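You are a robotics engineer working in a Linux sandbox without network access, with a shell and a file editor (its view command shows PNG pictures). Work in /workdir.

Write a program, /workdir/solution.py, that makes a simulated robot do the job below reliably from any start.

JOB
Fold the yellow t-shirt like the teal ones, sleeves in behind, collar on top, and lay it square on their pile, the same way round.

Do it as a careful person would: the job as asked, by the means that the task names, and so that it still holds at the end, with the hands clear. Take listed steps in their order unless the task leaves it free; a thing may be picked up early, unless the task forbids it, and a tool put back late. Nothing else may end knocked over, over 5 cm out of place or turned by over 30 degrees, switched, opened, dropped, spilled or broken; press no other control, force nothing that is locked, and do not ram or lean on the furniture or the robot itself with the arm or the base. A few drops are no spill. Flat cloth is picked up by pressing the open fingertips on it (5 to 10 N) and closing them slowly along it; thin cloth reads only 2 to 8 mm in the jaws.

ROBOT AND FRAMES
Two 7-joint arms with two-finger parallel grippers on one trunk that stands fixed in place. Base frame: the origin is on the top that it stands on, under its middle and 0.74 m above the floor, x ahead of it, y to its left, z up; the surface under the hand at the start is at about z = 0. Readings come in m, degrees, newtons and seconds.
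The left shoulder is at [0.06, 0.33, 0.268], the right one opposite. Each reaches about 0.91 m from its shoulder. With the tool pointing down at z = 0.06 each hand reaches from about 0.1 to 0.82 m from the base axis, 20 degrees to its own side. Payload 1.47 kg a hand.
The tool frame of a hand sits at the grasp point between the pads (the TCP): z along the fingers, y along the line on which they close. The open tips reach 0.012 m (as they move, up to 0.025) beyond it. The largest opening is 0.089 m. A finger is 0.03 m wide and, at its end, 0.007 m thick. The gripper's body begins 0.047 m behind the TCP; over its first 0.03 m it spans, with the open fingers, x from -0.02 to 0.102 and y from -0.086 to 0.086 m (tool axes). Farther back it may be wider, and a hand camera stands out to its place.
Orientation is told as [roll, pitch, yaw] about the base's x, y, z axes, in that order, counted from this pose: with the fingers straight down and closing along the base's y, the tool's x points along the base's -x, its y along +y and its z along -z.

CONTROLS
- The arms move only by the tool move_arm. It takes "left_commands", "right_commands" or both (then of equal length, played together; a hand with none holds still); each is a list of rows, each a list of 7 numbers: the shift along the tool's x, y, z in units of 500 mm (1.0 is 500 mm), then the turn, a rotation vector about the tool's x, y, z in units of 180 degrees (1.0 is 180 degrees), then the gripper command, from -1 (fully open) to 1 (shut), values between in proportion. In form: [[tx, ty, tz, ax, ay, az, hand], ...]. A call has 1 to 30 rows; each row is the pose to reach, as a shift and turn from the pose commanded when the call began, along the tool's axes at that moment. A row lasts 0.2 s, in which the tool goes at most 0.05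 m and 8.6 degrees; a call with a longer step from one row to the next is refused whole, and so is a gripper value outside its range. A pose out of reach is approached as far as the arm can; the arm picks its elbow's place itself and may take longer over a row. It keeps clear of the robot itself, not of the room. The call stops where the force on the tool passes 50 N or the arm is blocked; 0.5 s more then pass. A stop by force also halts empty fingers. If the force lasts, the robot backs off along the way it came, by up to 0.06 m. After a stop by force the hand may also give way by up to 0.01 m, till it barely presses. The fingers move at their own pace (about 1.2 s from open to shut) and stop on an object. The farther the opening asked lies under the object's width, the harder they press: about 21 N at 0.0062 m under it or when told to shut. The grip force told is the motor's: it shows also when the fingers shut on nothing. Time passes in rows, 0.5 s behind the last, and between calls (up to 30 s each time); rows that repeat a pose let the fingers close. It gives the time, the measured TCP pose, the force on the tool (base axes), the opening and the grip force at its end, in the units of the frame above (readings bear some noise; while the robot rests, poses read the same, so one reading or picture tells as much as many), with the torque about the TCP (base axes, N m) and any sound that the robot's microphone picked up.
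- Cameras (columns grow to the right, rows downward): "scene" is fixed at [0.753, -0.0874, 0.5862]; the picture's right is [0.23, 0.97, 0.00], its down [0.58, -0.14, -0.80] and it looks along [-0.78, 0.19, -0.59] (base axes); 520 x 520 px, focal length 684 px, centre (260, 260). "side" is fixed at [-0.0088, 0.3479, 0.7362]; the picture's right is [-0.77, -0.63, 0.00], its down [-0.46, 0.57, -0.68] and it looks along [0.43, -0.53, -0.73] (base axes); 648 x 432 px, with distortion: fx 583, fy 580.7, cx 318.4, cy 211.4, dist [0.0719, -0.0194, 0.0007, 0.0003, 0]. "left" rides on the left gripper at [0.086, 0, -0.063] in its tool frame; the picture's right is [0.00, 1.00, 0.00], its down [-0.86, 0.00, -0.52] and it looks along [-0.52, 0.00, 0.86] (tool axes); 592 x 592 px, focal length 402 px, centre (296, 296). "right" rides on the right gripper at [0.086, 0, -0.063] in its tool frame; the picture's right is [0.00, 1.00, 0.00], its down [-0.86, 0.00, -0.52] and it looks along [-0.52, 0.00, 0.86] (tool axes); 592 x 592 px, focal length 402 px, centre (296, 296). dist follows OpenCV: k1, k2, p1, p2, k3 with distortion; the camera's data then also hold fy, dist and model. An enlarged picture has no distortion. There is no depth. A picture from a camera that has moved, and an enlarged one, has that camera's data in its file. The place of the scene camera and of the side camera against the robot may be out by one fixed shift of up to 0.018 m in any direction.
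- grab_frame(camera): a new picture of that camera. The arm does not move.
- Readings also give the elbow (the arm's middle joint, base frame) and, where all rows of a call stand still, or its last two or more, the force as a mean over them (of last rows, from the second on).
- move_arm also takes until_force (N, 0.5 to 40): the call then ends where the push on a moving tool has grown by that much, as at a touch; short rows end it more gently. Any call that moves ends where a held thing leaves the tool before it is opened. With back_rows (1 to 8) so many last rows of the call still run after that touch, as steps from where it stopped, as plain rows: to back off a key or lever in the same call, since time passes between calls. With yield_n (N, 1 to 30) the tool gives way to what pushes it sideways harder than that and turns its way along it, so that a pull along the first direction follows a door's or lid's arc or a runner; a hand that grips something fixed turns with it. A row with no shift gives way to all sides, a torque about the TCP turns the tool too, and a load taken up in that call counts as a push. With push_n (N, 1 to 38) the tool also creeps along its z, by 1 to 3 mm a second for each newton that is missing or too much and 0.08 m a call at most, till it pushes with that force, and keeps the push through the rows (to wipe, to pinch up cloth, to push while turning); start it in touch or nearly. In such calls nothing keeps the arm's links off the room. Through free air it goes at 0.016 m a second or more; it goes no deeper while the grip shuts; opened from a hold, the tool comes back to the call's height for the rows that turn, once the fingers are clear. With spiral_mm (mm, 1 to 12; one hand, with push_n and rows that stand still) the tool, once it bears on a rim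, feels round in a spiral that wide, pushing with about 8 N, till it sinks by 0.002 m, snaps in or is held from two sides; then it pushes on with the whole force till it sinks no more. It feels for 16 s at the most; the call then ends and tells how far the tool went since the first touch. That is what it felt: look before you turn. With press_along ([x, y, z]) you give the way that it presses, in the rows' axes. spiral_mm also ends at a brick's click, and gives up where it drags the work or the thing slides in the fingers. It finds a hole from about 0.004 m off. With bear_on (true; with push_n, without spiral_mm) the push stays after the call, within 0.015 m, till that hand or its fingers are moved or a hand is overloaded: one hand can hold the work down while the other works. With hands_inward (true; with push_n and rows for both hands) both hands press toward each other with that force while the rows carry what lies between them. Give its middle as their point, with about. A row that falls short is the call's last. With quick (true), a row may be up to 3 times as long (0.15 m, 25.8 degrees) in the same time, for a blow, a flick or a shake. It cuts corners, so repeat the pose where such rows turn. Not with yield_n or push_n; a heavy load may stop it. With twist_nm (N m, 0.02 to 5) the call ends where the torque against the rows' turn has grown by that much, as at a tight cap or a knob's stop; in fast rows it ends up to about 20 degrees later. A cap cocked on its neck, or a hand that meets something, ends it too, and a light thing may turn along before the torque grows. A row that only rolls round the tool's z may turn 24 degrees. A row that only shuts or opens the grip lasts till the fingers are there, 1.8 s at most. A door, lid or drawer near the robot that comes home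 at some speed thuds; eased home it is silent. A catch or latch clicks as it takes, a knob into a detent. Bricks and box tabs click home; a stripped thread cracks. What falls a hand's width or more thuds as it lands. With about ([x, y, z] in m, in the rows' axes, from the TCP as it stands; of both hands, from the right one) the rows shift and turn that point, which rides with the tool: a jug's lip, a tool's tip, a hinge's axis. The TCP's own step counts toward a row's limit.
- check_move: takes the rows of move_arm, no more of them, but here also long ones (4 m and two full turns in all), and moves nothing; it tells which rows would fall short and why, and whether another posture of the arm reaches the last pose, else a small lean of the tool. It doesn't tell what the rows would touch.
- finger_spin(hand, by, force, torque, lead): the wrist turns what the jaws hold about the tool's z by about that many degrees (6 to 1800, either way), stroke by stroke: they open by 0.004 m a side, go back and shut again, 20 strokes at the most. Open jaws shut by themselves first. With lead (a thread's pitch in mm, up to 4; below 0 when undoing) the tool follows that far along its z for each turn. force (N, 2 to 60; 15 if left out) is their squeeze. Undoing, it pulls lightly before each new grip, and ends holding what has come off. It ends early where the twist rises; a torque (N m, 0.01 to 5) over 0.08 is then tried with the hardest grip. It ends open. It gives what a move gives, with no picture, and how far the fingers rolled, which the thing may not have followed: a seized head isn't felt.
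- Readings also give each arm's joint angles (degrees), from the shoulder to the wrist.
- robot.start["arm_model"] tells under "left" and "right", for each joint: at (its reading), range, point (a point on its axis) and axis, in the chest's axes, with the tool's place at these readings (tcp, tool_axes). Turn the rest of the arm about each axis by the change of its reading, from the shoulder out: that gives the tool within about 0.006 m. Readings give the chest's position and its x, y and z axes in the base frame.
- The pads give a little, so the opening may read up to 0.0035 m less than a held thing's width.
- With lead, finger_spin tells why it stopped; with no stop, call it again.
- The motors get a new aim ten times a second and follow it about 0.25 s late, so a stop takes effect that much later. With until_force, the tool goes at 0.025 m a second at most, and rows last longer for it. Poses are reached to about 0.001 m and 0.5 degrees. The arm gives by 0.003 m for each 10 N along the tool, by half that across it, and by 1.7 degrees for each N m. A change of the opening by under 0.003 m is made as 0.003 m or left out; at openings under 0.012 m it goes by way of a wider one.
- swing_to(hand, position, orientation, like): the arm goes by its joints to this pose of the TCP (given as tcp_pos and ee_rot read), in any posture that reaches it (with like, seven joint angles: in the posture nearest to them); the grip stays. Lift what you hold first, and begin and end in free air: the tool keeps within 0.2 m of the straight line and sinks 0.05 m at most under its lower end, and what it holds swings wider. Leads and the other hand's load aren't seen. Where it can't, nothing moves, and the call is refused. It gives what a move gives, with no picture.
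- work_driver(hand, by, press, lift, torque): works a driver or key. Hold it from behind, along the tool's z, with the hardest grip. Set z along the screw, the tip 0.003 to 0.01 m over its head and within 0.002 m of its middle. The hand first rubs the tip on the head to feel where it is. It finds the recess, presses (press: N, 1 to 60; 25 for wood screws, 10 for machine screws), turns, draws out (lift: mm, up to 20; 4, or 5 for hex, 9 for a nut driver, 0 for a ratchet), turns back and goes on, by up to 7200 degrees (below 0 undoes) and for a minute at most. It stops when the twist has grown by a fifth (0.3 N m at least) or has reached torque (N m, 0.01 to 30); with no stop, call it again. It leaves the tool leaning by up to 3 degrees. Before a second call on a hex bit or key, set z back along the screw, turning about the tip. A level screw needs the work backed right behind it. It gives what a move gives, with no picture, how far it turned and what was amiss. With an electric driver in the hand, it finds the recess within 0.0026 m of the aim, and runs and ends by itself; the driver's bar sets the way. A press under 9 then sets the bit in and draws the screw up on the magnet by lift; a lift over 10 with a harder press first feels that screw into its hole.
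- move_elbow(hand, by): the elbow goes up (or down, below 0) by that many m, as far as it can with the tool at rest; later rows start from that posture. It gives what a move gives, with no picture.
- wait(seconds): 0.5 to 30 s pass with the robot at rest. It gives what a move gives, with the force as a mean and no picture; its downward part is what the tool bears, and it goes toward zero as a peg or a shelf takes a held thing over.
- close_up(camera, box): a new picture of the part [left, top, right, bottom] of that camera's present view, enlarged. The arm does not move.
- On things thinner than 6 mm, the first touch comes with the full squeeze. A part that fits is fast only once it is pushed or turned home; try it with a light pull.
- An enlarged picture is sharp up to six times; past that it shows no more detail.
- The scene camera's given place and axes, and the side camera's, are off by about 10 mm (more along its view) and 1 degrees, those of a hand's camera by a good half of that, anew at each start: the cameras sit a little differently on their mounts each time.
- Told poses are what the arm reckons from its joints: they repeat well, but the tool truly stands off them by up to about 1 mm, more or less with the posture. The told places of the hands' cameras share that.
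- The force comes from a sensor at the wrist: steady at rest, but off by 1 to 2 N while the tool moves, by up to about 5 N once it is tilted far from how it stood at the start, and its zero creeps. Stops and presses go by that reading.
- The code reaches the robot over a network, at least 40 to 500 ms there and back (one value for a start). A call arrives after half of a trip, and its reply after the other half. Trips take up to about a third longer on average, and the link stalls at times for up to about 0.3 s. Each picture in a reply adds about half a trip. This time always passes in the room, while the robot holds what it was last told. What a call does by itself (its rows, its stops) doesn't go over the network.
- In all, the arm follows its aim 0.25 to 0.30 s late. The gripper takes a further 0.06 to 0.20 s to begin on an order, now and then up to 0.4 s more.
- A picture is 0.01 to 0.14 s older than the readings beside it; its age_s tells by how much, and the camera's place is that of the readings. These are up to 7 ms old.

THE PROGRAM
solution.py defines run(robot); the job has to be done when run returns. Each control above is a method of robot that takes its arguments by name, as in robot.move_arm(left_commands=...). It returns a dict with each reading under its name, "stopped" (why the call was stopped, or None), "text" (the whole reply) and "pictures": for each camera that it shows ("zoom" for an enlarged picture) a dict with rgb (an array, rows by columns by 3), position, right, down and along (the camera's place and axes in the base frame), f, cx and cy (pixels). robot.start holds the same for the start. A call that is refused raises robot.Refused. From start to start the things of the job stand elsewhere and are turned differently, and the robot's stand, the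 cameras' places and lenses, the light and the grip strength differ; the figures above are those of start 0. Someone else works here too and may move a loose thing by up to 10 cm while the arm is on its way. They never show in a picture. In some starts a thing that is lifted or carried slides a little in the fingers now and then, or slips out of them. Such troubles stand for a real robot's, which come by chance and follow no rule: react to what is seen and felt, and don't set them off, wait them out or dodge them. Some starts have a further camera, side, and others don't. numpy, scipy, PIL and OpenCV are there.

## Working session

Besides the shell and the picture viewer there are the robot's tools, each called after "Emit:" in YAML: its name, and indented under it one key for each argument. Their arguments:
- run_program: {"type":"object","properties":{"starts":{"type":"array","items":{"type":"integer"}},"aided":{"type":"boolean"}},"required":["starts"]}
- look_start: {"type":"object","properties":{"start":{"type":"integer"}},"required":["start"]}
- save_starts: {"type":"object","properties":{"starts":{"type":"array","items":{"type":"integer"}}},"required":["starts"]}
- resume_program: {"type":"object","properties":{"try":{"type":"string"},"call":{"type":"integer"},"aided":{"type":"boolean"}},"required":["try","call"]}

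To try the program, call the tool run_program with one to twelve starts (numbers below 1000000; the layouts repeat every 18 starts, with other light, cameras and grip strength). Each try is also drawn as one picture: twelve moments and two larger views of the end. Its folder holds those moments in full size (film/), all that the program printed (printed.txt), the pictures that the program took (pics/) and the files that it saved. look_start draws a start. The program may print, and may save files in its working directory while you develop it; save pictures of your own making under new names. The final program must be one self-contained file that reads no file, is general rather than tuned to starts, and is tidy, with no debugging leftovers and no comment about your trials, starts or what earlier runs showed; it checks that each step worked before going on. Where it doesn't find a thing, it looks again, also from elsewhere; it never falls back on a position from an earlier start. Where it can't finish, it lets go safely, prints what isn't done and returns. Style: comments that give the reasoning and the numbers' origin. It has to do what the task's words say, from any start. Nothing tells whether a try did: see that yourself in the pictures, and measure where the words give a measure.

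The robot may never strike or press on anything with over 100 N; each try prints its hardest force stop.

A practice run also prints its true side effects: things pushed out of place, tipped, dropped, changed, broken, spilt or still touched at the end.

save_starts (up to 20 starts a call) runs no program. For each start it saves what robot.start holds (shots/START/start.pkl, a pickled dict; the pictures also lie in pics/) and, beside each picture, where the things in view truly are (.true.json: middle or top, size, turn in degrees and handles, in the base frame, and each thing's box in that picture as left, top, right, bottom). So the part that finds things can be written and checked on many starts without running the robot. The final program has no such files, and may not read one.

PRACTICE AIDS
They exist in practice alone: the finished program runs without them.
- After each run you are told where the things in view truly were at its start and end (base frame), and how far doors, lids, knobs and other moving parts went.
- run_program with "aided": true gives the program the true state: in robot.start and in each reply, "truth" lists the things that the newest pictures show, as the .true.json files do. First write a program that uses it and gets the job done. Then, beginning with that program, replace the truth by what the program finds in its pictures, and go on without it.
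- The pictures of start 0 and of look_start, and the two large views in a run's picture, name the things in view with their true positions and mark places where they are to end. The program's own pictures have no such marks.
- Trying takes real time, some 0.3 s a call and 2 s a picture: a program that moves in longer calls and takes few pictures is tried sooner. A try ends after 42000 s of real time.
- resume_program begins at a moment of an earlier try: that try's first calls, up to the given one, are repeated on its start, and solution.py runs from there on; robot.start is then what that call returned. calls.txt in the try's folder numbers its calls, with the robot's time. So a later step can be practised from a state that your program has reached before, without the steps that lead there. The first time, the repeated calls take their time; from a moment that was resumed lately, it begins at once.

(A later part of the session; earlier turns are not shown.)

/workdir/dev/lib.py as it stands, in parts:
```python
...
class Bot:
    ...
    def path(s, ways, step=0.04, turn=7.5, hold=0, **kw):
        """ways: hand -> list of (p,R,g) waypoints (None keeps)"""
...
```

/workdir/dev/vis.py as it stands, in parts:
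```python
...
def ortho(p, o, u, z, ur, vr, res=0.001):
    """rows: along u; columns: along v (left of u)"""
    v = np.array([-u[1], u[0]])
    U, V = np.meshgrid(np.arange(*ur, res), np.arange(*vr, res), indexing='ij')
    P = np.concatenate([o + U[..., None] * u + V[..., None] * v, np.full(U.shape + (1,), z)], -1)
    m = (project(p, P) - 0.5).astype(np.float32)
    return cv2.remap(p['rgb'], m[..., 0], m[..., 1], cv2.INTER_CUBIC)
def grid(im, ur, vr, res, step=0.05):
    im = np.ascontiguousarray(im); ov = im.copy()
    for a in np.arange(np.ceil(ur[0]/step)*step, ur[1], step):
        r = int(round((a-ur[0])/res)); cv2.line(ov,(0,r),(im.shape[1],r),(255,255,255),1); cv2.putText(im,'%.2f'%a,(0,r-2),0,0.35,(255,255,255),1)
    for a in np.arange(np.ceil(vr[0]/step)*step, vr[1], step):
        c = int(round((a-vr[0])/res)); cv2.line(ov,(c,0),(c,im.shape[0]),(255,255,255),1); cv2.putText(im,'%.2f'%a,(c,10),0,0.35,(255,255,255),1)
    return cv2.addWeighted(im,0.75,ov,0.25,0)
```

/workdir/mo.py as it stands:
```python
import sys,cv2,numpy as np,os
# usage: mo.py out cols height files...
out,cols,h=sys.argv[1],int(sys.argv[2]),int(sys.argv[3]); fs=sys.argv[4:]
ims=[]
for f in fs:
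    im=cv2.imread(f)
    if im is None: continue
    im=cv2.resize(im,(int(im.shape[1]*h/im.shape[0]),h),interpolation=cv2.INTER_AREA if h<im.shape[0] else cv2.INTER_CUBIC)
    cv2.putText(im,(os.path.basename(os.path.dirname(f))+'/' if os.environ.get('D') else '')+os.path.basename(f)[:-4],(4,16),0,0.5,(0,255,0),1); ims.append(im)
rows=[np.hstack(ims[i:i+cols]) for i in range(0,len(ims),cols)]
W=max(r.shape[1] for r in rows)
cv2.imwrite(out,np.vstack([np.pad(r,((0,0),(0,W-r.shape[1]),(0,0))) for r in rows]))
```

```bash
cd /workdir; for s in 2 4 11; do echo "--- $s"; grep -v PIC runs/005_start$s/log.txt | tail -32 | head -22 | cut -c1-220; done; grep -h -E "^(shirt|pile|fold |wall)" runs/005_start*/log.txt | cut -c1-230
```

```text
--- 2
26 move_arm t=57.0 {} 
      l [0.4631, 0.0445, 0.0324] [8.1, 0.1, -169.1] F [0.2, -0.1, 0.1] op 0.0388 j [7.4, 22.8, 25.7, 128.6, -8.6, 25.4, 49.4] e [0.2133, 0.2869, 0.5201]
      r [0.4923, -0.1097, 0.032] [-8.1, 0.0, -169.3] F [0.1, -0.2, -0.2] op 0.0396 j [22.4, 20.7, 2.6, 126.8, 13.4, 31.2, 2.7] e [0.2001, -0.2701, 0.523]
27 move_arm t=60.3 {'push_n': 7} 
      l [0.4676, 0.026, 0.0275] [8.1, 0.2, -169.1] F [-1.1, 0.3, 6.6] op 0.0036 j [10.4, 25.3, 24.3, 125.5, -9.9, 25.8, 51.8] e [0.2221, 0.278, 0.512]
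      r [0.4892, -0.0895, 0.0288] [-8.2, 0.2, -169.1] F [-0.8, -0.5, 6.3] op 0.004 j [24.1, 22.0, 3.2, 125.8, 13.1, 30.4, 5.0] e [0.203, -0.263, 0.52]
28 move_arm t=63.1 {} 
      l [0.2258, -0.0155, 0.1099] [12.6, 19.5, -169.3] F [-0.3, 0.1, 0.0] op 0.0036 j [18.0, -20.6, 55.3, 158.8, -2.8, 18.1, 84.9] e [-0.0251, 0.3121, 0.553]
      r [0.2625, -0.1386, 0.1187] [-11.8, 18.3, -168.6] F [0.1, 0.2, 0.0] op 0.004 j [33.1, -48.6, 20.5, 181.0, 30.8, 26.8, 11.2] e [-0.107, -0.4172, 0.499]
Traceback (most recent call last):
  File "solution.py", line 554, in run
    MAIN(spy)
    ~~~~^^^^^
  File "solution.py", line 592, in MAIN
    def MAIN(spy): Job(spy).do()
                   ~~~~~~~~~~~^^
  File "solution.py", line 488, in do
    self.fold_hem()
    ~~~~~~~~~~~~~^^
  File "solution.py", line 542, in g
    out = f(self, *a, **k)
  File "solution.py", line 432, in fold_hem
--- 4
layout 4 {'hem_e': 0.018, 'hem_d': 0.032, 'hem_k': 0.6, 'width': 0.006}
{'name': 'folded teal t-shirt', 'centre': [0.345, -0.474, 0.03], 'size': [0.18, 0.199, 0.02], 'yaw': 82.0, 'tilt': 0, 'foot_top_z': [0.02, 0.041]}
{'name': 'yellow t-shirt', 'centre': [0.28, -0.043, 0.002], 'corners': [[0.513, -0.145, 0.003], [0.447, 0.149, 0.002], [0.131, 0.159, 0.003], [0.232, -0.29, 0.003]], 'top_z': 0.008, 'own_corners': [[0.447, 0.149, 0.002],
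== survey () after call 0
1 move_arm t=3.1 {} 
      l [0.3804, 0.2548, 0.2778] [-0.1, 0.0, 40.0] F [0.1, -0.6, -0.4] op 0.0365 j [20.3, -29.4, -5.9, 136.0, -3.0, 73.3, -124.0] e [-0.03, 0.369, 0.549]
      r [0.3545, -0.0379, 0.4078] [-0.1, 26.5, -0.1] F [0.0, -0.2, 0.1] op 0.0887 j [-99.0, -62.4, 56.6, 68.5, 68.4, 155.0, 175.3] e [0.1421, -0.0941, 0.4291]
Traceback (most recent call last):
  File "solution.py", line 554, in run
    MAIN(spy)
    ~~~~^^^^^
  File "solution.py", line 592, in MAIN
    def MAIN(spy): Job(spy).do()
                   ~~~~~~~~~~~^^
  File "solution.py", line 485, in do
    self.survey()
    ~~~~~~~~~~~^^
  File "solution.py", line 542, in g
    out = f(self, *a, **k)
  File "solution.py", line 371, in survey
    arms.move(left=[(self.aside[0] + UP * 0.1, attitude(45 - yaw), 0.03)], right=[eye.pose_over(place, height, yaw)])
    ~~~~~~~~~^^^^^^^^^^^^^^^^^^^^^^^^^^^^^^^^^^^^^^^^^^^^^^^^^^^^^^^^^^^^^^^^^^^^^^^^^^^^^^^^^^^^^^^^^^^^^^^^^^^^^^^^
--- 11
== pick () after call 31
32 move_arm t=73.6 {} 
      r [0.2848, 0.0543, 0.0815] [20.0, 0.0, -79.8] F [0.1, -0.3, 0.0] op 0.0525 j [-44.9, -13.7, 109.9, 143.8, -10.6, 20.6, -23.8] e [0.033, -0.234, 0.5477]
33 move_arm t=75.0 {} 
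      r [0.2833, 0.0547, 0.0366] [19.9, 0.1, -79.8] F [-1.7, -0.7, 4.9] op 0.0533 j [-59.6, -21.1, 126.6, 144.3, -1.1, 12.4, -28.7] e [0.0279, -0.1919, 0.53]
34 move_arm t=77.9 {'push_n': 9} 
      r [0.2655, 0.0519, 0.0298] [20.2, 0.4, -79.6] F [2.1, -1.0, 10.5] op 0.0007 j [-55.7, -21.7, 125.4, 146.5, -1.1, 10.7, -26.1] e [0.0191, -0.1931, 0.5291]
35 move_arm t=79.4 {} stopped in row 4 (right hand): the held thing left the tool; the commanded pose is now the measured one
      r [0.2482, 0.0467, 0.1047] [0.0, -0.2, -79.9] F [0.2, -0.2, 0.0] op 0.0 j [-60.3, -3.5, 123.9, 137.0, 4.1, 41.3, -39.6] e [0.0751, -0.2679, 0.5591]
Traceback (most recent call last):
  File "solution.py", line 554, in run
    MAIN(spy)
    ~~~~^^^^^
  File "solution.py", line 592, in MAIN
    def MAIN(spy): Job(spy).do()
                   ~~~~~~~~~~~^^
  File "solution.py", line 489, in do
    self.pick()
    ~~~~~~~~~^^
  File "solution.py", line 542, in g
    out = f(self, *a, **k)
  File "solution.py", line 451, in pick
shirt [ 0.1014 -0.0098] 10.312092501254666 L 0.3829655170338706 collar 0.013615536364356333 cuff 0.0893863568856462 lop 0.0006709422309740557 res 0.0007139867329384125 [-0.0033 -0.0015 -0.0035 -0.0043  0.0078  0.0108]
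pile [ 0.4241 -0.3418] 2.990372900569096 0.1911755656464022 0.1674207381911624 [np.float64(-0.0019641787847298614), np.float64(-0.0009596994031599859), np.float64(0.0028603624172042763), np.float64(0.00747239143089766)] top 0.0396
fold 0.18410494853772325 hang 0.16272048490207958
wall 2509.1764526367188
shirt [0.1767 0.0057] 11.325763700738353 L 0.3846994002350318 collar 0.013321598991673352 cuff 0.08768625487420302 lop 0.0006780718521454579 res 0.0006489630266495736 [ 0.0063  0.0015  0.0113 -0.0041  0.0048 -0.007 ]
pile [ 0.4267 -0.42  ] -14.65239957570516 0.19002745768321758 0.1666965282663021 [np.float64(-0.00210808964885513), np.float64(-0.0010877231636156476), np.float64(0.0028555634012935316), np.float64(0.007400823780188179)] top 0.041
fold 0.18520083345097732 hang 0.15352243244265068
wall 2767.6391563415527
shirt [0.1064 0.0281] 8.446139278320928 L 0.38378596144183996 collar 0.01335074615940144 cuff 0.0901541054773261 lop 0.0029766621379640076 res 0.0007111100949709588 [-0.0008  0.0012 -0.0076  0.0018  0.0023  0.0043]
pile [ 0.3322 -0.352 ] 15.913789408908087 0.1918788411202527 0.1680536009240726 [np.float64(-0.0020829497588778084), np.float64(-0.0012111146888273416), np.float64(0.003123488569243618), np.float64(0.007796829228181437)] top 0.037
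wall 1710.759263753891
shirt [0.1174 0.0111] 11.52127994626186 L 0.3848839411188525 collar 0.013303238018045909 cuff 0.08808273558631233 lop 0.0004958075015761185 res 0.00041879371674643546 [ 0.0013 -0.0039 -0.0061 -0.0076 -0.0062  0.006 ]
pile [ 0.4033 -0.4192] -15.807667612780516 0.1901575266421765 0.1662014419781569 [np.float64(-0.00212483348901564), np.float64(-0.0010932925042476394), np.float64(0.0028676836679456252), np.float64(0.007506010685931749)] top 0.041
fold 0.19911485773033488 hang 0.1774180957483808
wall 2752.447617292404
shirt [0.1259 0.1284] -10.946296754117114 L 0.38249876028602625 collar 0.013151957056818719 cuff 0.09995261163045759 lop 0.002701846994517851 res 0.0005043386481083475 [ 0.0079  0.0023 -0.0035 -0.0007 -0.0103  0.0016]
pile [ 0.4446 -0.3526] 10.121068549638883 0.1895987303276649 0.16615302625979556 [np.float64(-0.002067166897326514), np.float64(-0.0010920347395011187), np.float64(0.0027234888830012516), np.float64(0.007736538247718652)] top 0.04
fold 0.17819556775356507 hang 0.13634752481038379
wall 2821.334522485733
shirt [ 0.1184 -0.0991] 10.578661222546163 L 0.38344042691302394 collar 0.013699122377568533 cuff 0.08996243744457204 lop 0.0005674450164606432 res 0.0004113244814652058 [-0.0026  0.0023 -0.0006 -0.0024 -0.0005  0.0074]
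pile [ 0.364  -0.4619] 29.454613914627046 0.1904583798430013 0.16673449531630505 [np.float64(-0.00204645336682055), np.float64(-0.0011034734560004394), np.float64(0.0027776550396515914), np.float64(0.007566754372709095)] top 0.040
wall 1468.1003484725952
shirt [0.0922 0.0251] 5.808676285175365 L 0.38386715227052604 collar 0.013554582237710541 cuff 0.08951457342809686 lop 0.0006905531155380686 res 0.0003937383570848318 [-0.0026  0.0007  0.0062  0.0085  0.0052 -0.0017]
pile [ 0.392  -0.3362] -5.541268065111041 0.19004220582587106 0.16651357511865333 [np.float64(-0.00215575213914318), np.float64(-0.0007221911758850258), np.float64(0.003060861371017118), np.float64(0.007780686276862445)] top 0.041
fold 0.17534473755703273 hang 0.15389931979474328
wall 2801.3365094661713
wall 9.223981380462646
shirt [ 0.137 -0.004] 2.3867367893081286 L 0.38400293641346805 collar 0.013083736153664814 cuff 0.08834453093595451 lop 0.0008322276954000169 res 0.0006121373499344215 [ 0.0041 -0.0008  0.0034 -0.0003 -0.0029 -0.0054]
pile [ 0.2827 -0.4313] 2.24153116718267 0.19043726046244963 0.16635395538995237 [np.float64(-0.002500249504647903), np.float64(-0.0009047346334231238), np.float64(0.0031496849598578874), np.float64(0.007738550362551444)] top 0.040
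fold 0.18311104190709632 hang 0.16119477806076113
wall 2333.57204246521
shirt [0.1926 0.0221] 2.860143407142793 L 0.38388277477096333 collar 0.013084819698549561 cuff 0.09631716799653903 lop 0.0012286408628619991 res 0.0006766688928379811 [-0.0063 -0.0023 -0.0028  0.0047 -0.0081  0.0019]
pile [ 0.3757 -0.3699] 18.29902351035055 0.19038445163674428 0.16707210815352316 [np.float64(-0.00191883886324426), np.float64(-0.0011574781566348752), np.float64(0.0028814912612342147), np.float64(0.007622264104861359)] top 0.040
fold 0.1784408415650315 hang 0.15652566126358106
wall 2634.3794372081757
shirt [0.163  0.0661] -2.5652176894952627 L 0.38314721546937747 collar 0.01303491236750013 cuff 0.09439984935863457 lop 0.0012097467544786376 res 0.0006111101753355106 [ 0.0047 -0.0018  0.001  -0.0068 -0.012  -0.0052]
pile [ 0.4406 -0.3676] 8.198322584547512 0.1895473251159273 0.16596252883902826 [np.float64(-0.0021584570000467568), np.float64(-0.0009305235329025718), np.float64(0.0027400862603007836), np.float64(0.007384049629201139)] top 0.04
fold 0.1810331629769846 hang 0.15906807534448472
wall 2575.201185464859
shirt [0.106  0.0077] 3.1203493441183925 L 0.3848482454417197 collar 0.013185582638454629 cuff 0.08627995058788593 lop 0.0008105154609449372 res 0.000497894950958915 [-0.0016  0.0033  0.0006 -0.0037 -0.0103  0.0036]
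pile [ 0.277  -0.3919] -10.702566361434815 0.19053369453242783 0.16682657883790122 [np.float64(-0.002397040900305722), np.float64(-0.0012028368206946222), np.float64(0.002874455059181949), np.float64(0.007252063447676871)] top 0.0
fold 0.17857707453979432 hang 0.15676265717824894
wall 2816.580719947815
```

```bash
cd /workdir; cat > stages.py <<'E'
import sys,glob,os,re,ast; sys.path.insert(0,'dev')
from vis import *
import json
# usage: stages.py run pic[,pic] [starts]   (a*, b*, c*: shirt frame, h*: pile frame)
run=sys.argv[1]; names=sys.argv[2].split(','); 
dirs=sorted(glob.glob(f'runs/{run}_start*'),key=lambda d:int(d.split('start')[1]))
if len(sys.argv)>3 and sys.argv[3]!='all': dirs=[f'runs/{run}_start{s}' for s in sys.argv[3].split(',')]
res=float(os.environ.get('RES',0.0012)); cols=int(os.environ.get('COLS',6))
def truth(n):
    th={}
    for f in glob.glob(f'shots/{n%18}/pics/*.true.json'):
        for t in json.load(open(f))['things']: th[t['name']+('T' if t['centre'][2]>0.02 else '')]=t
    return th
ims=[]
for nm in names:
  for d in dirs:
    n=int(d.split('start')[1]); th=truth(n)
    if not os.path.exists(f'{d}/{nm}.pkl'): continue
    p=pickle.load(open(f'{d}/{nm}.pkl','rb'))
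    if nm[0] in 'hp' or os.environ.get('PILE'):
        t=th['folded teal t-shirtT']; o=np.array(t['centre'][:2]); a=np.radians(t['yaw']-90); u=np.array([np.cos(a),np.sin(a)]); ur,vr,z=(-0.14,0.14),(-0.13,0.13),0.055
    else:
        t=th['yellow t-shirt']; o=np.array(t['neck'][:2]); u=np.mean(t['own_corners'][:2],0)[:2]-o; u/=np.linalg.norm(u)
        ur,vr,z=((-0.04,0.42),(-0.15,0.15),0.008) if nm[0]!='c' or os.environ.get('FULL') else ((-0.04,0.24),(-0.13,0.13),0.018)
        if nm[0]=='a' or nm[:2]=='b+': vr=(-0.26,0.26 if nm[0]=='a' else 0.13)
    im=ortho(p,o,u,z,ur,vr,res); im=np.clip(im*(185/np.percentile(im[...,0],90)),0,255).astype(np.uint8)
    if not os.environ.get('NOGRID'): im=grid(im,ur,vr,res)
    cv2.putText(im,f'{n} {nm}',(30,30),0,0.6,(0,255,0),2); ims.append(im)
H=max(i.shape[0] for i in ims); ims=[np.pad(i,((0,H-i.shape[0]),(0,2),(0,0))) for i in ims]
rows=[np.hstack(ims[i:i+cols]) for i in range(0,len(ims),cols)]
W=max(r.shape[1] for r in rows)
cv2.imwrite(os.environ.get('OUT','view/a.png'),np.vstack([np.pad(r,((0,0),(0,W-r.shape[1]),(0,0))) for r in rows])[:,:,::-1])
E
RES=0.0008 COLS=5 OUT=view/h.png python3 stages.py 005 h0; RES=0.0008 COLS=5 OUT=view/c.png python3 stages.py 005 c0; RES=0.0011 COLS=6 OUT=view/b.png python3 stages.py 005 b-0
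```

```text
(no output)
```

View /workdir/view/h.png

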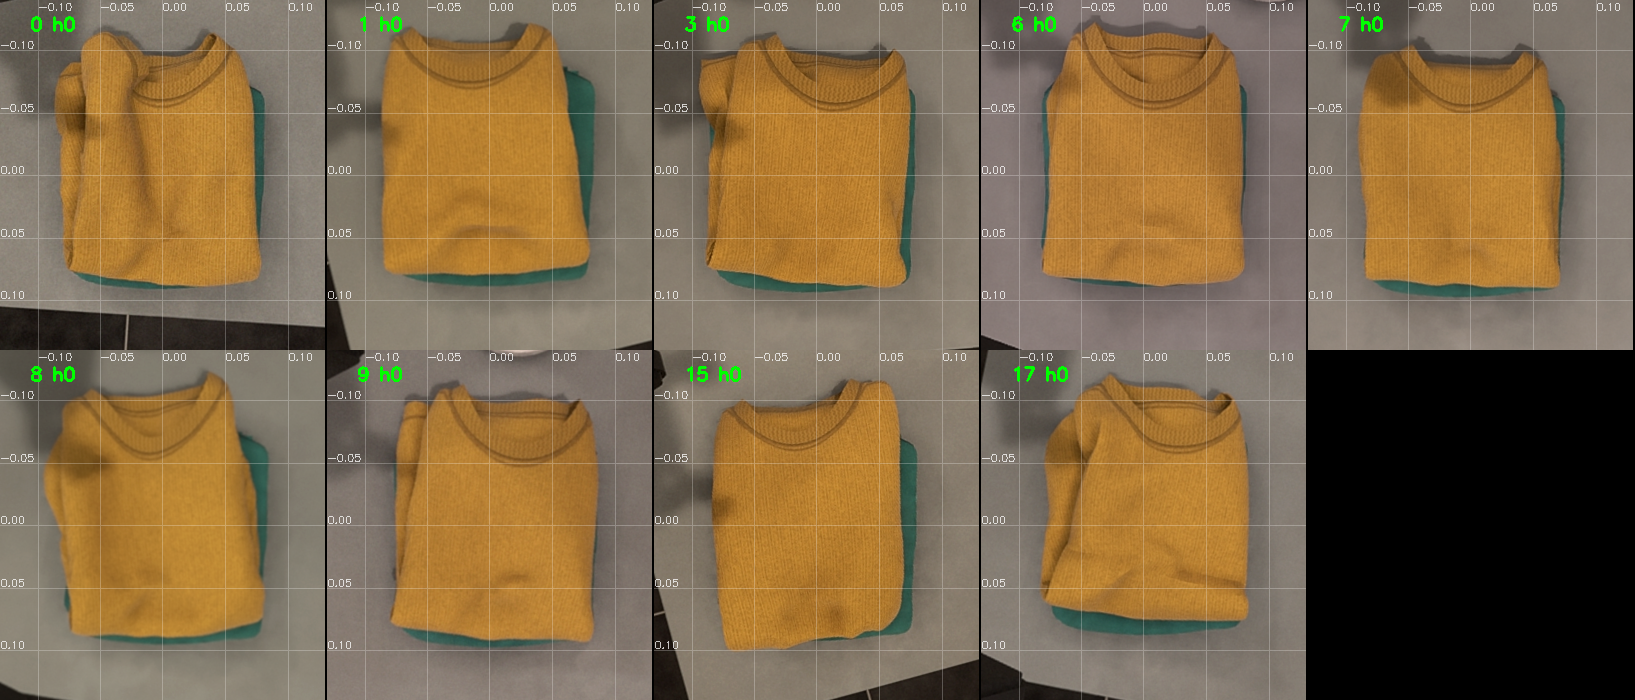

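View /workdir/view/c.png

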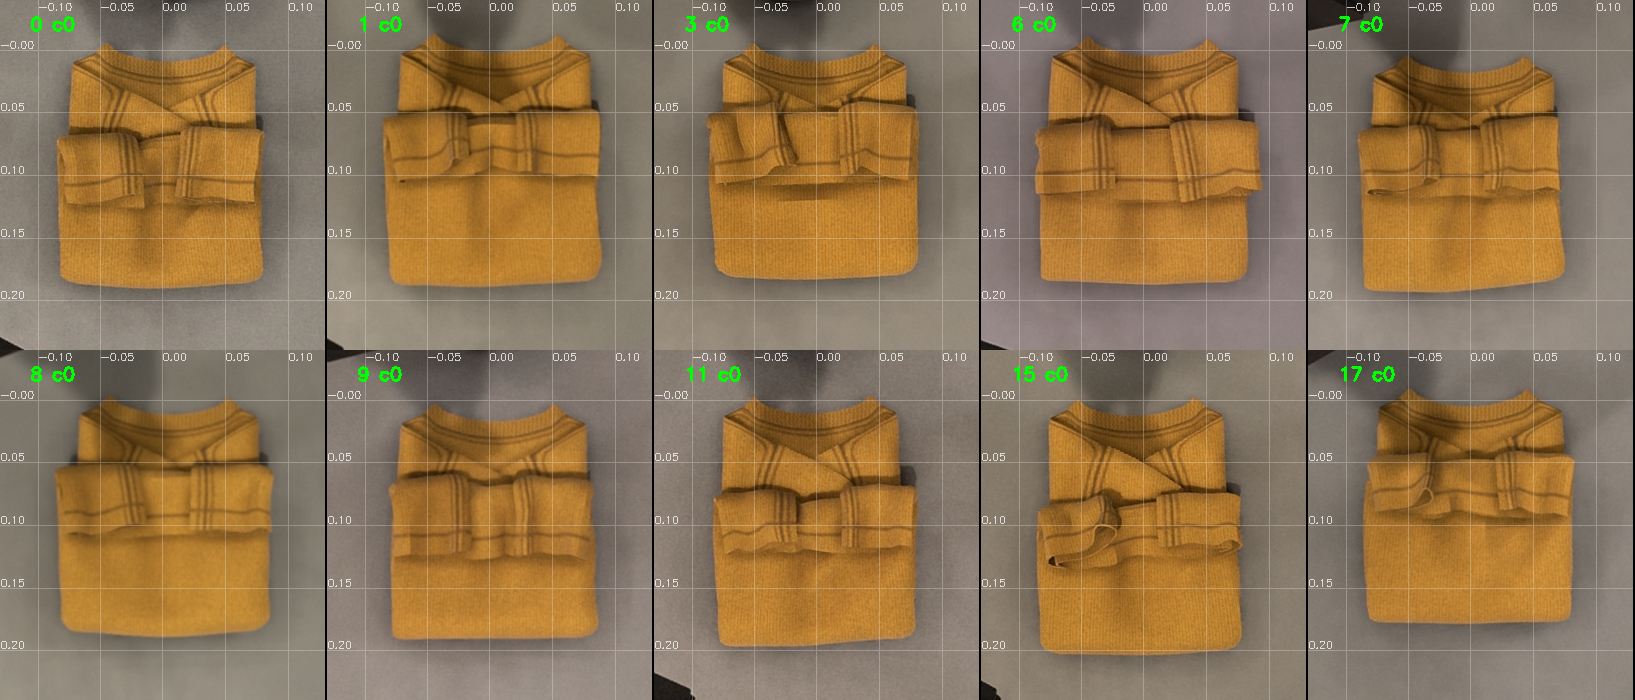

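View /workdir/view/b.png

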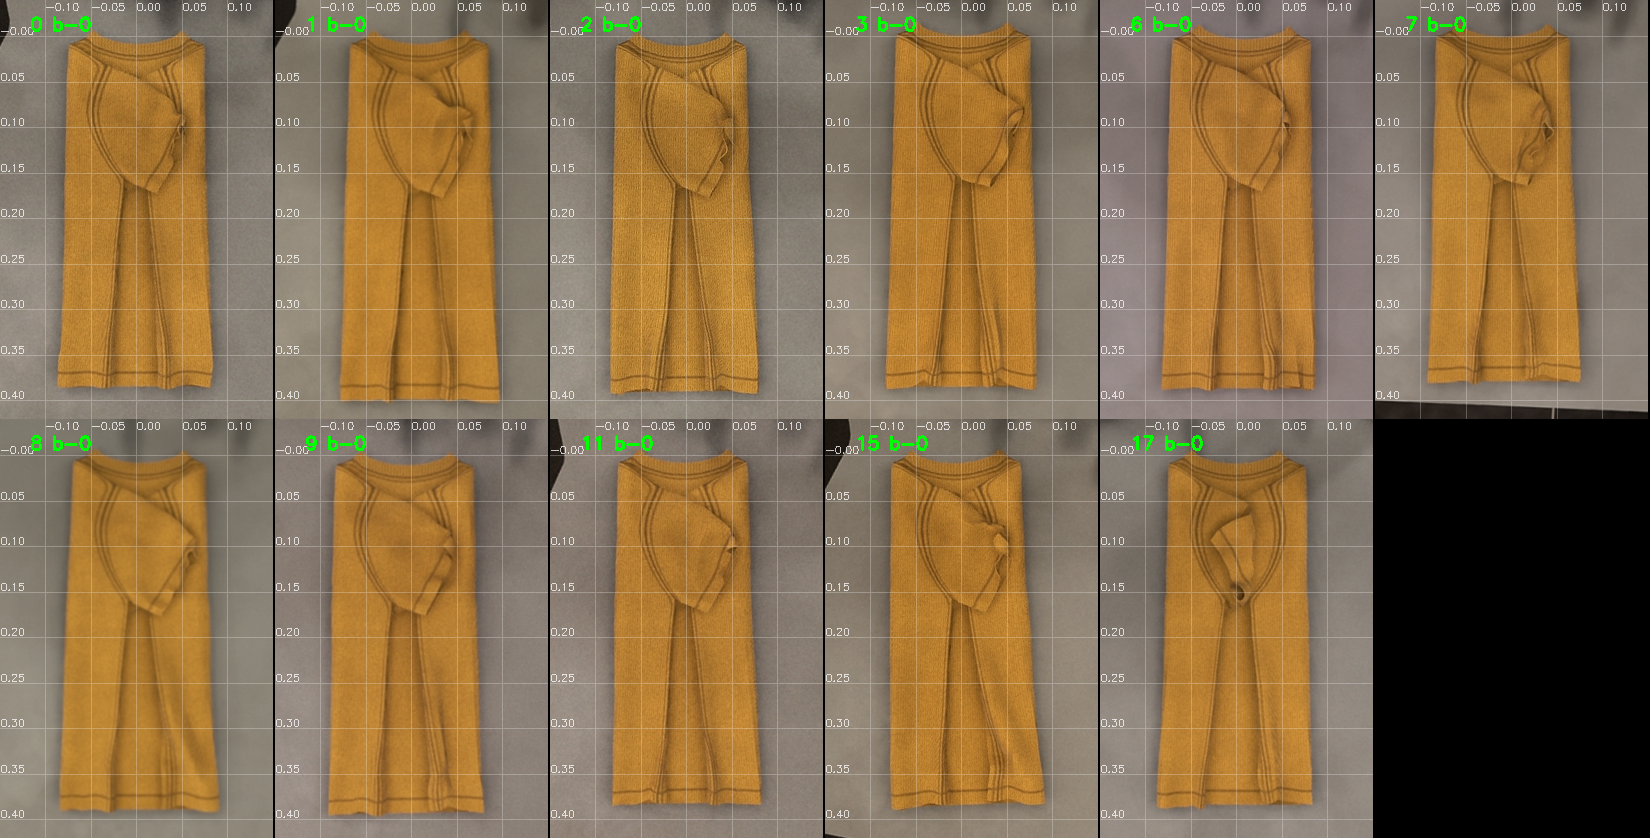

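```bash
cd /workdir; D=1 python3 mo.py view/e.png 5 330 runs/005_start{0,1,3,6,7,8,9,15,17}/e0.png;  D=1 python3 mo.py view/f.png 5 330 runs/005_start{0,1,3,6,7,8,9,15,17}/f0.png runs/005_start{0,1,3,6,7,8,9,15,17}/g0.png; python3 - <<'E'
import cv2,numpy as np
ims=[]
for s in (0,1,3,6,7,8,9,15,17):
    im=cv2.imread(f'runs/005_start{s}/d0.png'); m=((im[...,2].astype(int)-im[...,0])>50)&(im[...,1]>0.5*im[...,2]); m[:150]=0
    n,l,st,c=cv2.connectedComponentsWithStats(m.astype(np.uint8)); i=1+st[1:,4].argmax(); x,y=c[i].astype(int)
    im=np.pad(im,((150,150),(150,150),(0,0)))[y+150-110:y+150+110,x+150-110:x+150+110]; im=cv2.resize(im,(330,330),interpolation=cv2.INTER_CUBIC); cv2.putText(im,str(s),(5,20),0,0.7,(0,255,0),2); ims.append(im)
ims.append(ims[0]*0)
cv2.imwrite('view/d.png',np.vstack([np.hstack(ims[:5]),np.hstack(ims[5:])]))
E
```

```text
(no output)
```

View /workdir/view/d.png

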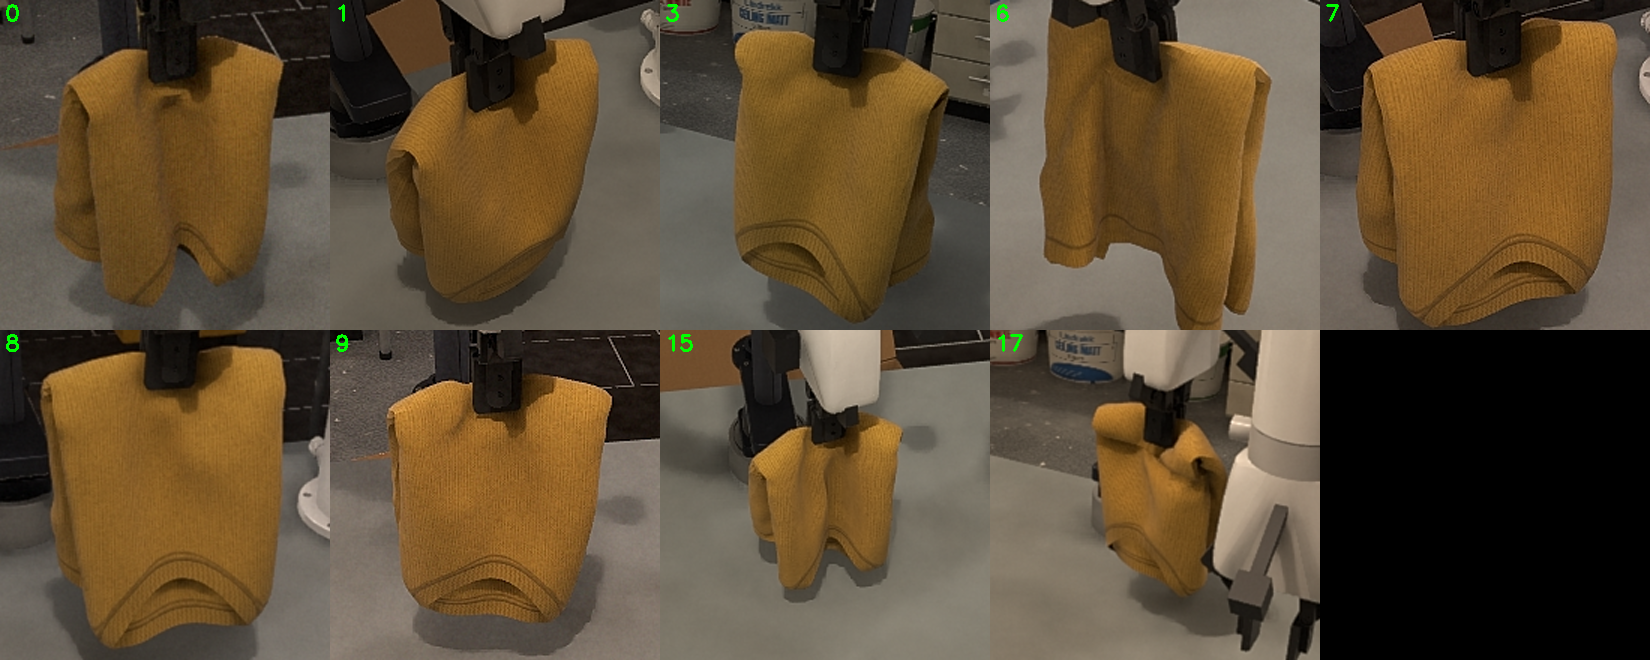

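View /workdir/view/e.png

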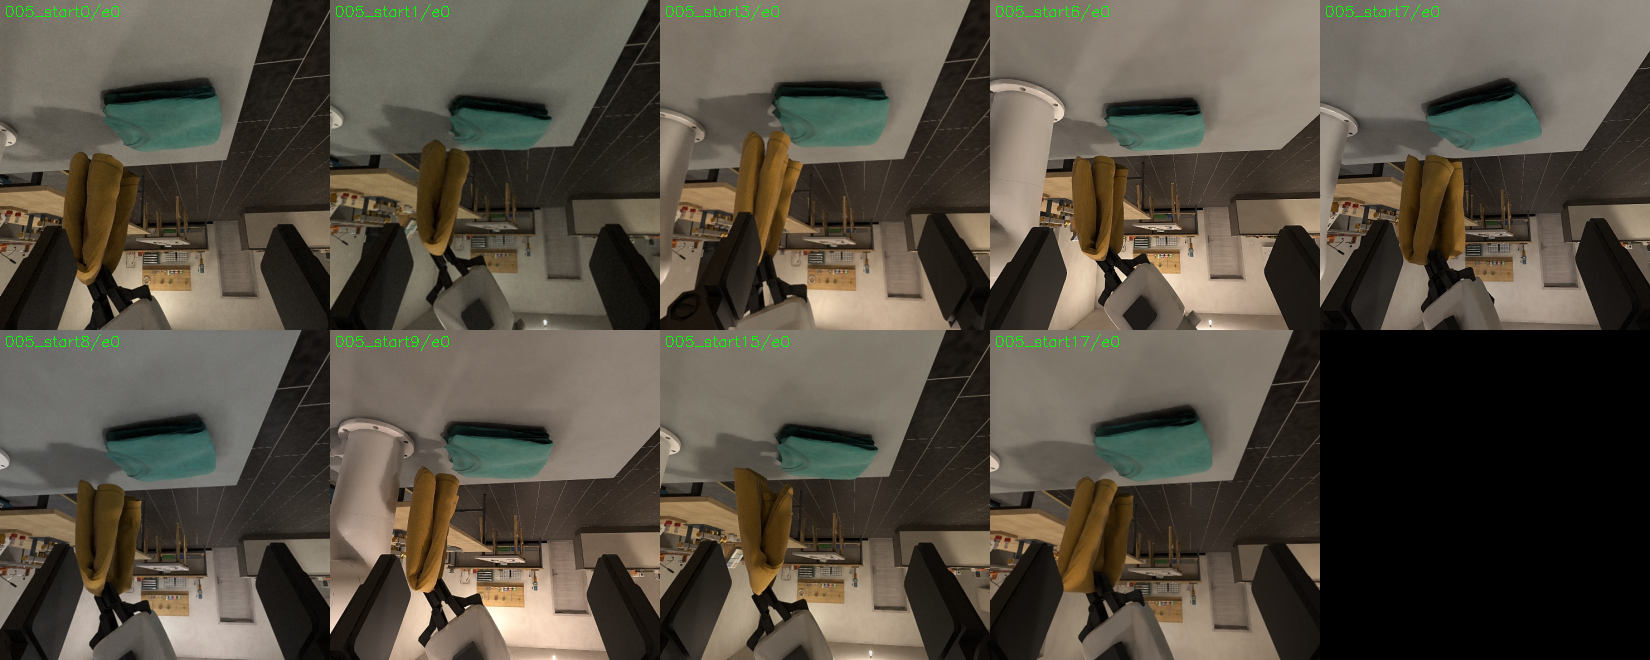

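View /workdir/view/f.png

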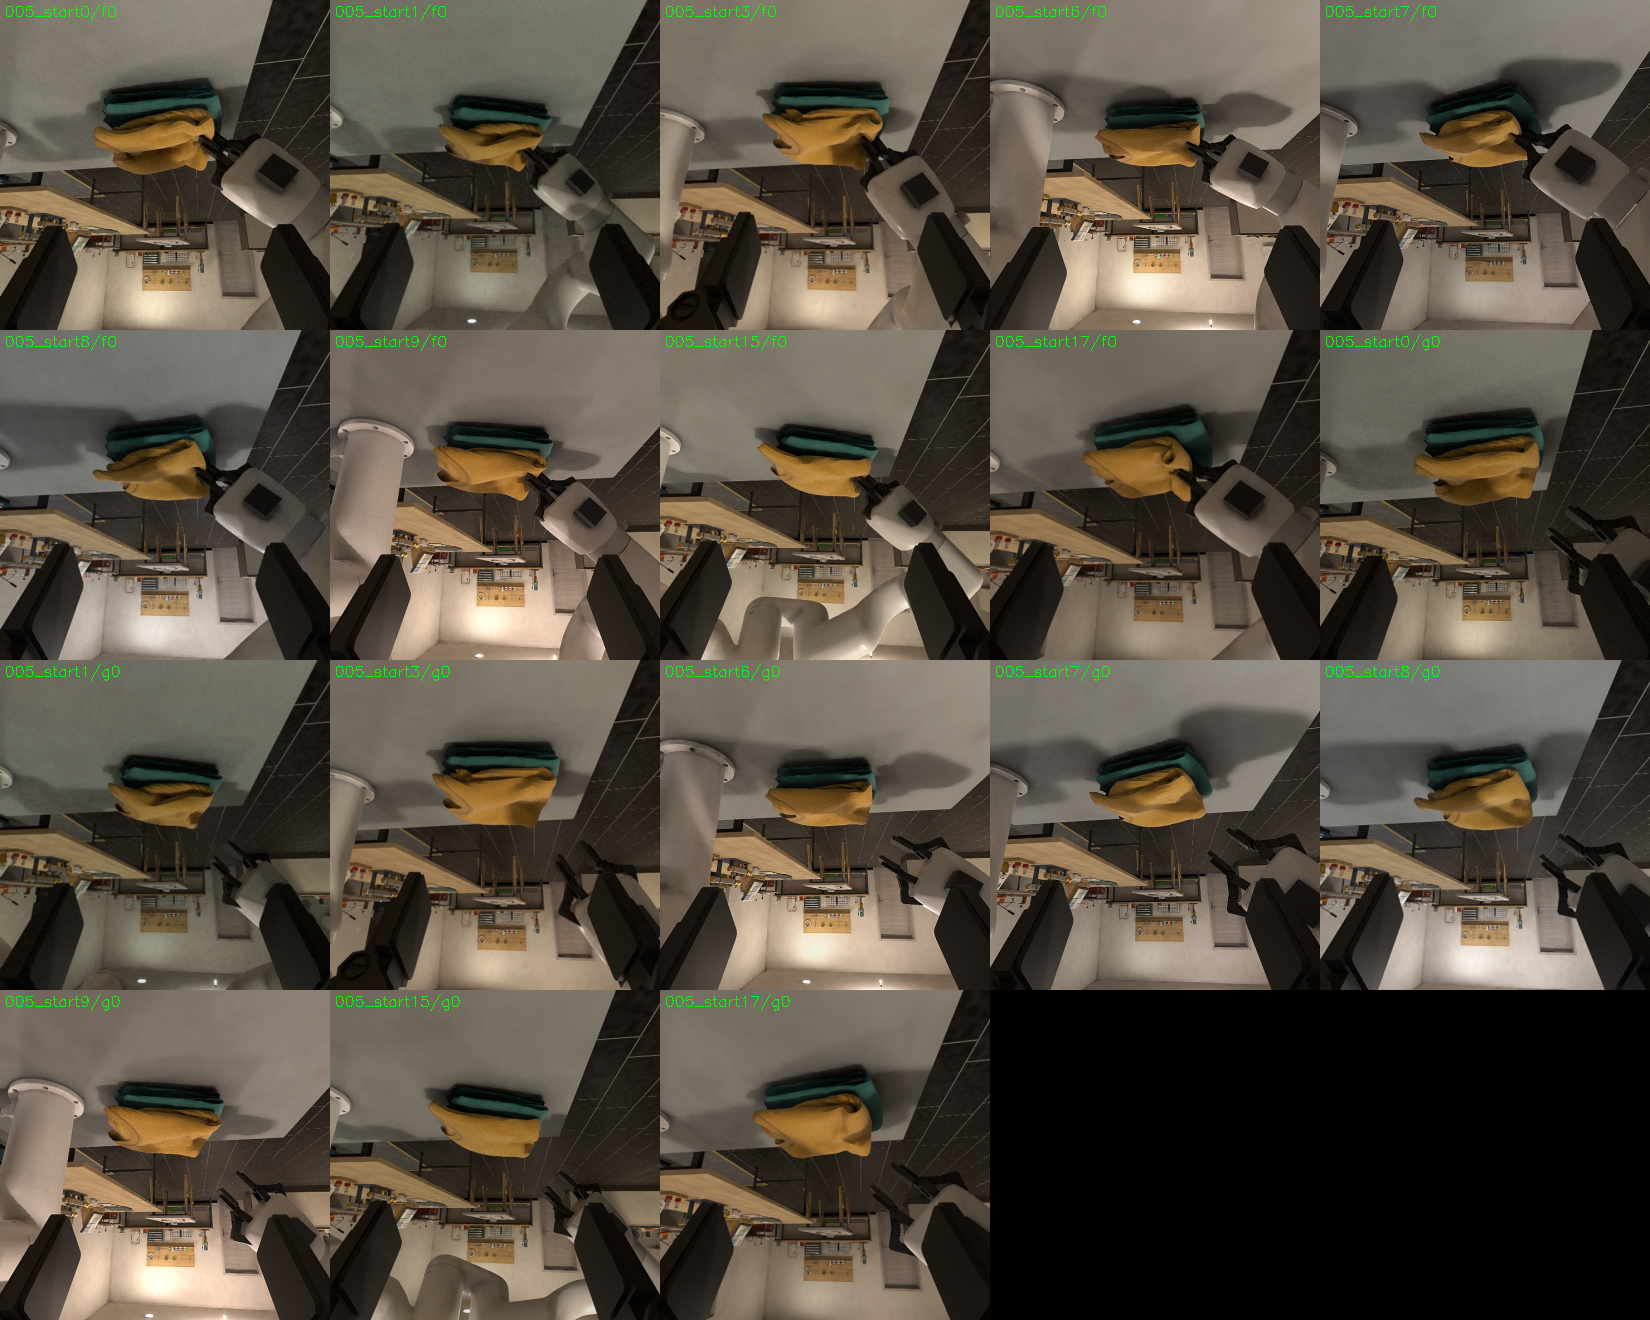

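```bash
cd /workdir; for s in 0 1 3 6 7 8 9 15 17; do echo -n "$s: "; grep PIC runs/005_start$s/log.txt | grep -E " (b\+0|b-0|c0|h0) " | sed -E "s/.*PIC (\S+) .'centre': \[[^,]*, [^,]*, ([^]]*)\], 'top_z': ([0-9.]+).*/\1 \2 \3 |/" | tr '\n' ' '; grep -A1 "push_n': 9\|push_n': 6" runs/005_start$s/log.txt | tail -1 | grep -o "op [0-9.]*"; done; python3 - <<'E'
import cv2,numpy as np
ims=[]
for s in (0,1,3,6,7,8,9,15,17):
    im=cv2.imread(f'runs/005_start{s}/g0.png')[::-1,::-1].copy(); m=((im[...,2].astype(int)-im[...,0])>50)&(im[...,1]>0.5*im[...,2]); m[:280]=0
    n,l,st,c=cv2.connectedComponentsWithStats(m.astype(np.uint8)); i=1+st[1:,4].argmax(); x,y=c[i].astype(int)
    im=np.pad(im,((150,150),(150,150),(0,0)))[y+150-70:y+150+100,x+150-135:x+150+135]; im=cv2.resize(im,(540,340),interpolation=cv2.INTER_CUBIC); cv2.putText(im,str(s),(5,20),0,0.7,(0,255,0),2); ims.append(im)
cv2.imwrite('view/d.png',np.vstack([np.hstack(ims[i:i+3]) for i in (0,3,6)]))
E
```

```text
0: b+0 0.004 0.02 | b-0 0.007 0.027 | c0 0.015 0.054 | h0 0.057 0.095 | op 0.0064
1: b+0 0.004 0.021 | b-0 0.007 0.027 | c0 0.014 0.055 | h0 0.059 0.087 | op 0.0077
3: b+0 0.004 0.024 | b-0 0.007 0.032 | c0 0.015 0.055 | h0 0.057 0.084 | op 0.0076
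6: b+0 0.004 0.023 | b-0 0.007 0.026 | c0 0.015 0.051 | h0 0.057 0.079 | op 0.0071
7: b+0 0.004 0.023 | b-0 0.007 0.036 | c0 0.014 0.05 | h0 0.056 0.081 | op 0.0064
8: b+0 0.004 0.023 | b-0 0.007 0.031 | c0 0.015 0.056 | h0 0.056 0.085 | op 0.0049
9: b+0 0.004 0.025 | b-0 0.007 0.026 | c0 0.016 0.055 | h0 0.056 0.081 | op 0.0073
15: b+0 0.004 0.025 | b-0 0.007 0.029 | c0 0.014 0.059 | h0 0.057 0.08 | op 0.0044
17: b+0 0.004 0.025 | b-0 0.007 0.036 | c0 0.015 0.064 | h0 0.057 0.086 | op 0.0113
```

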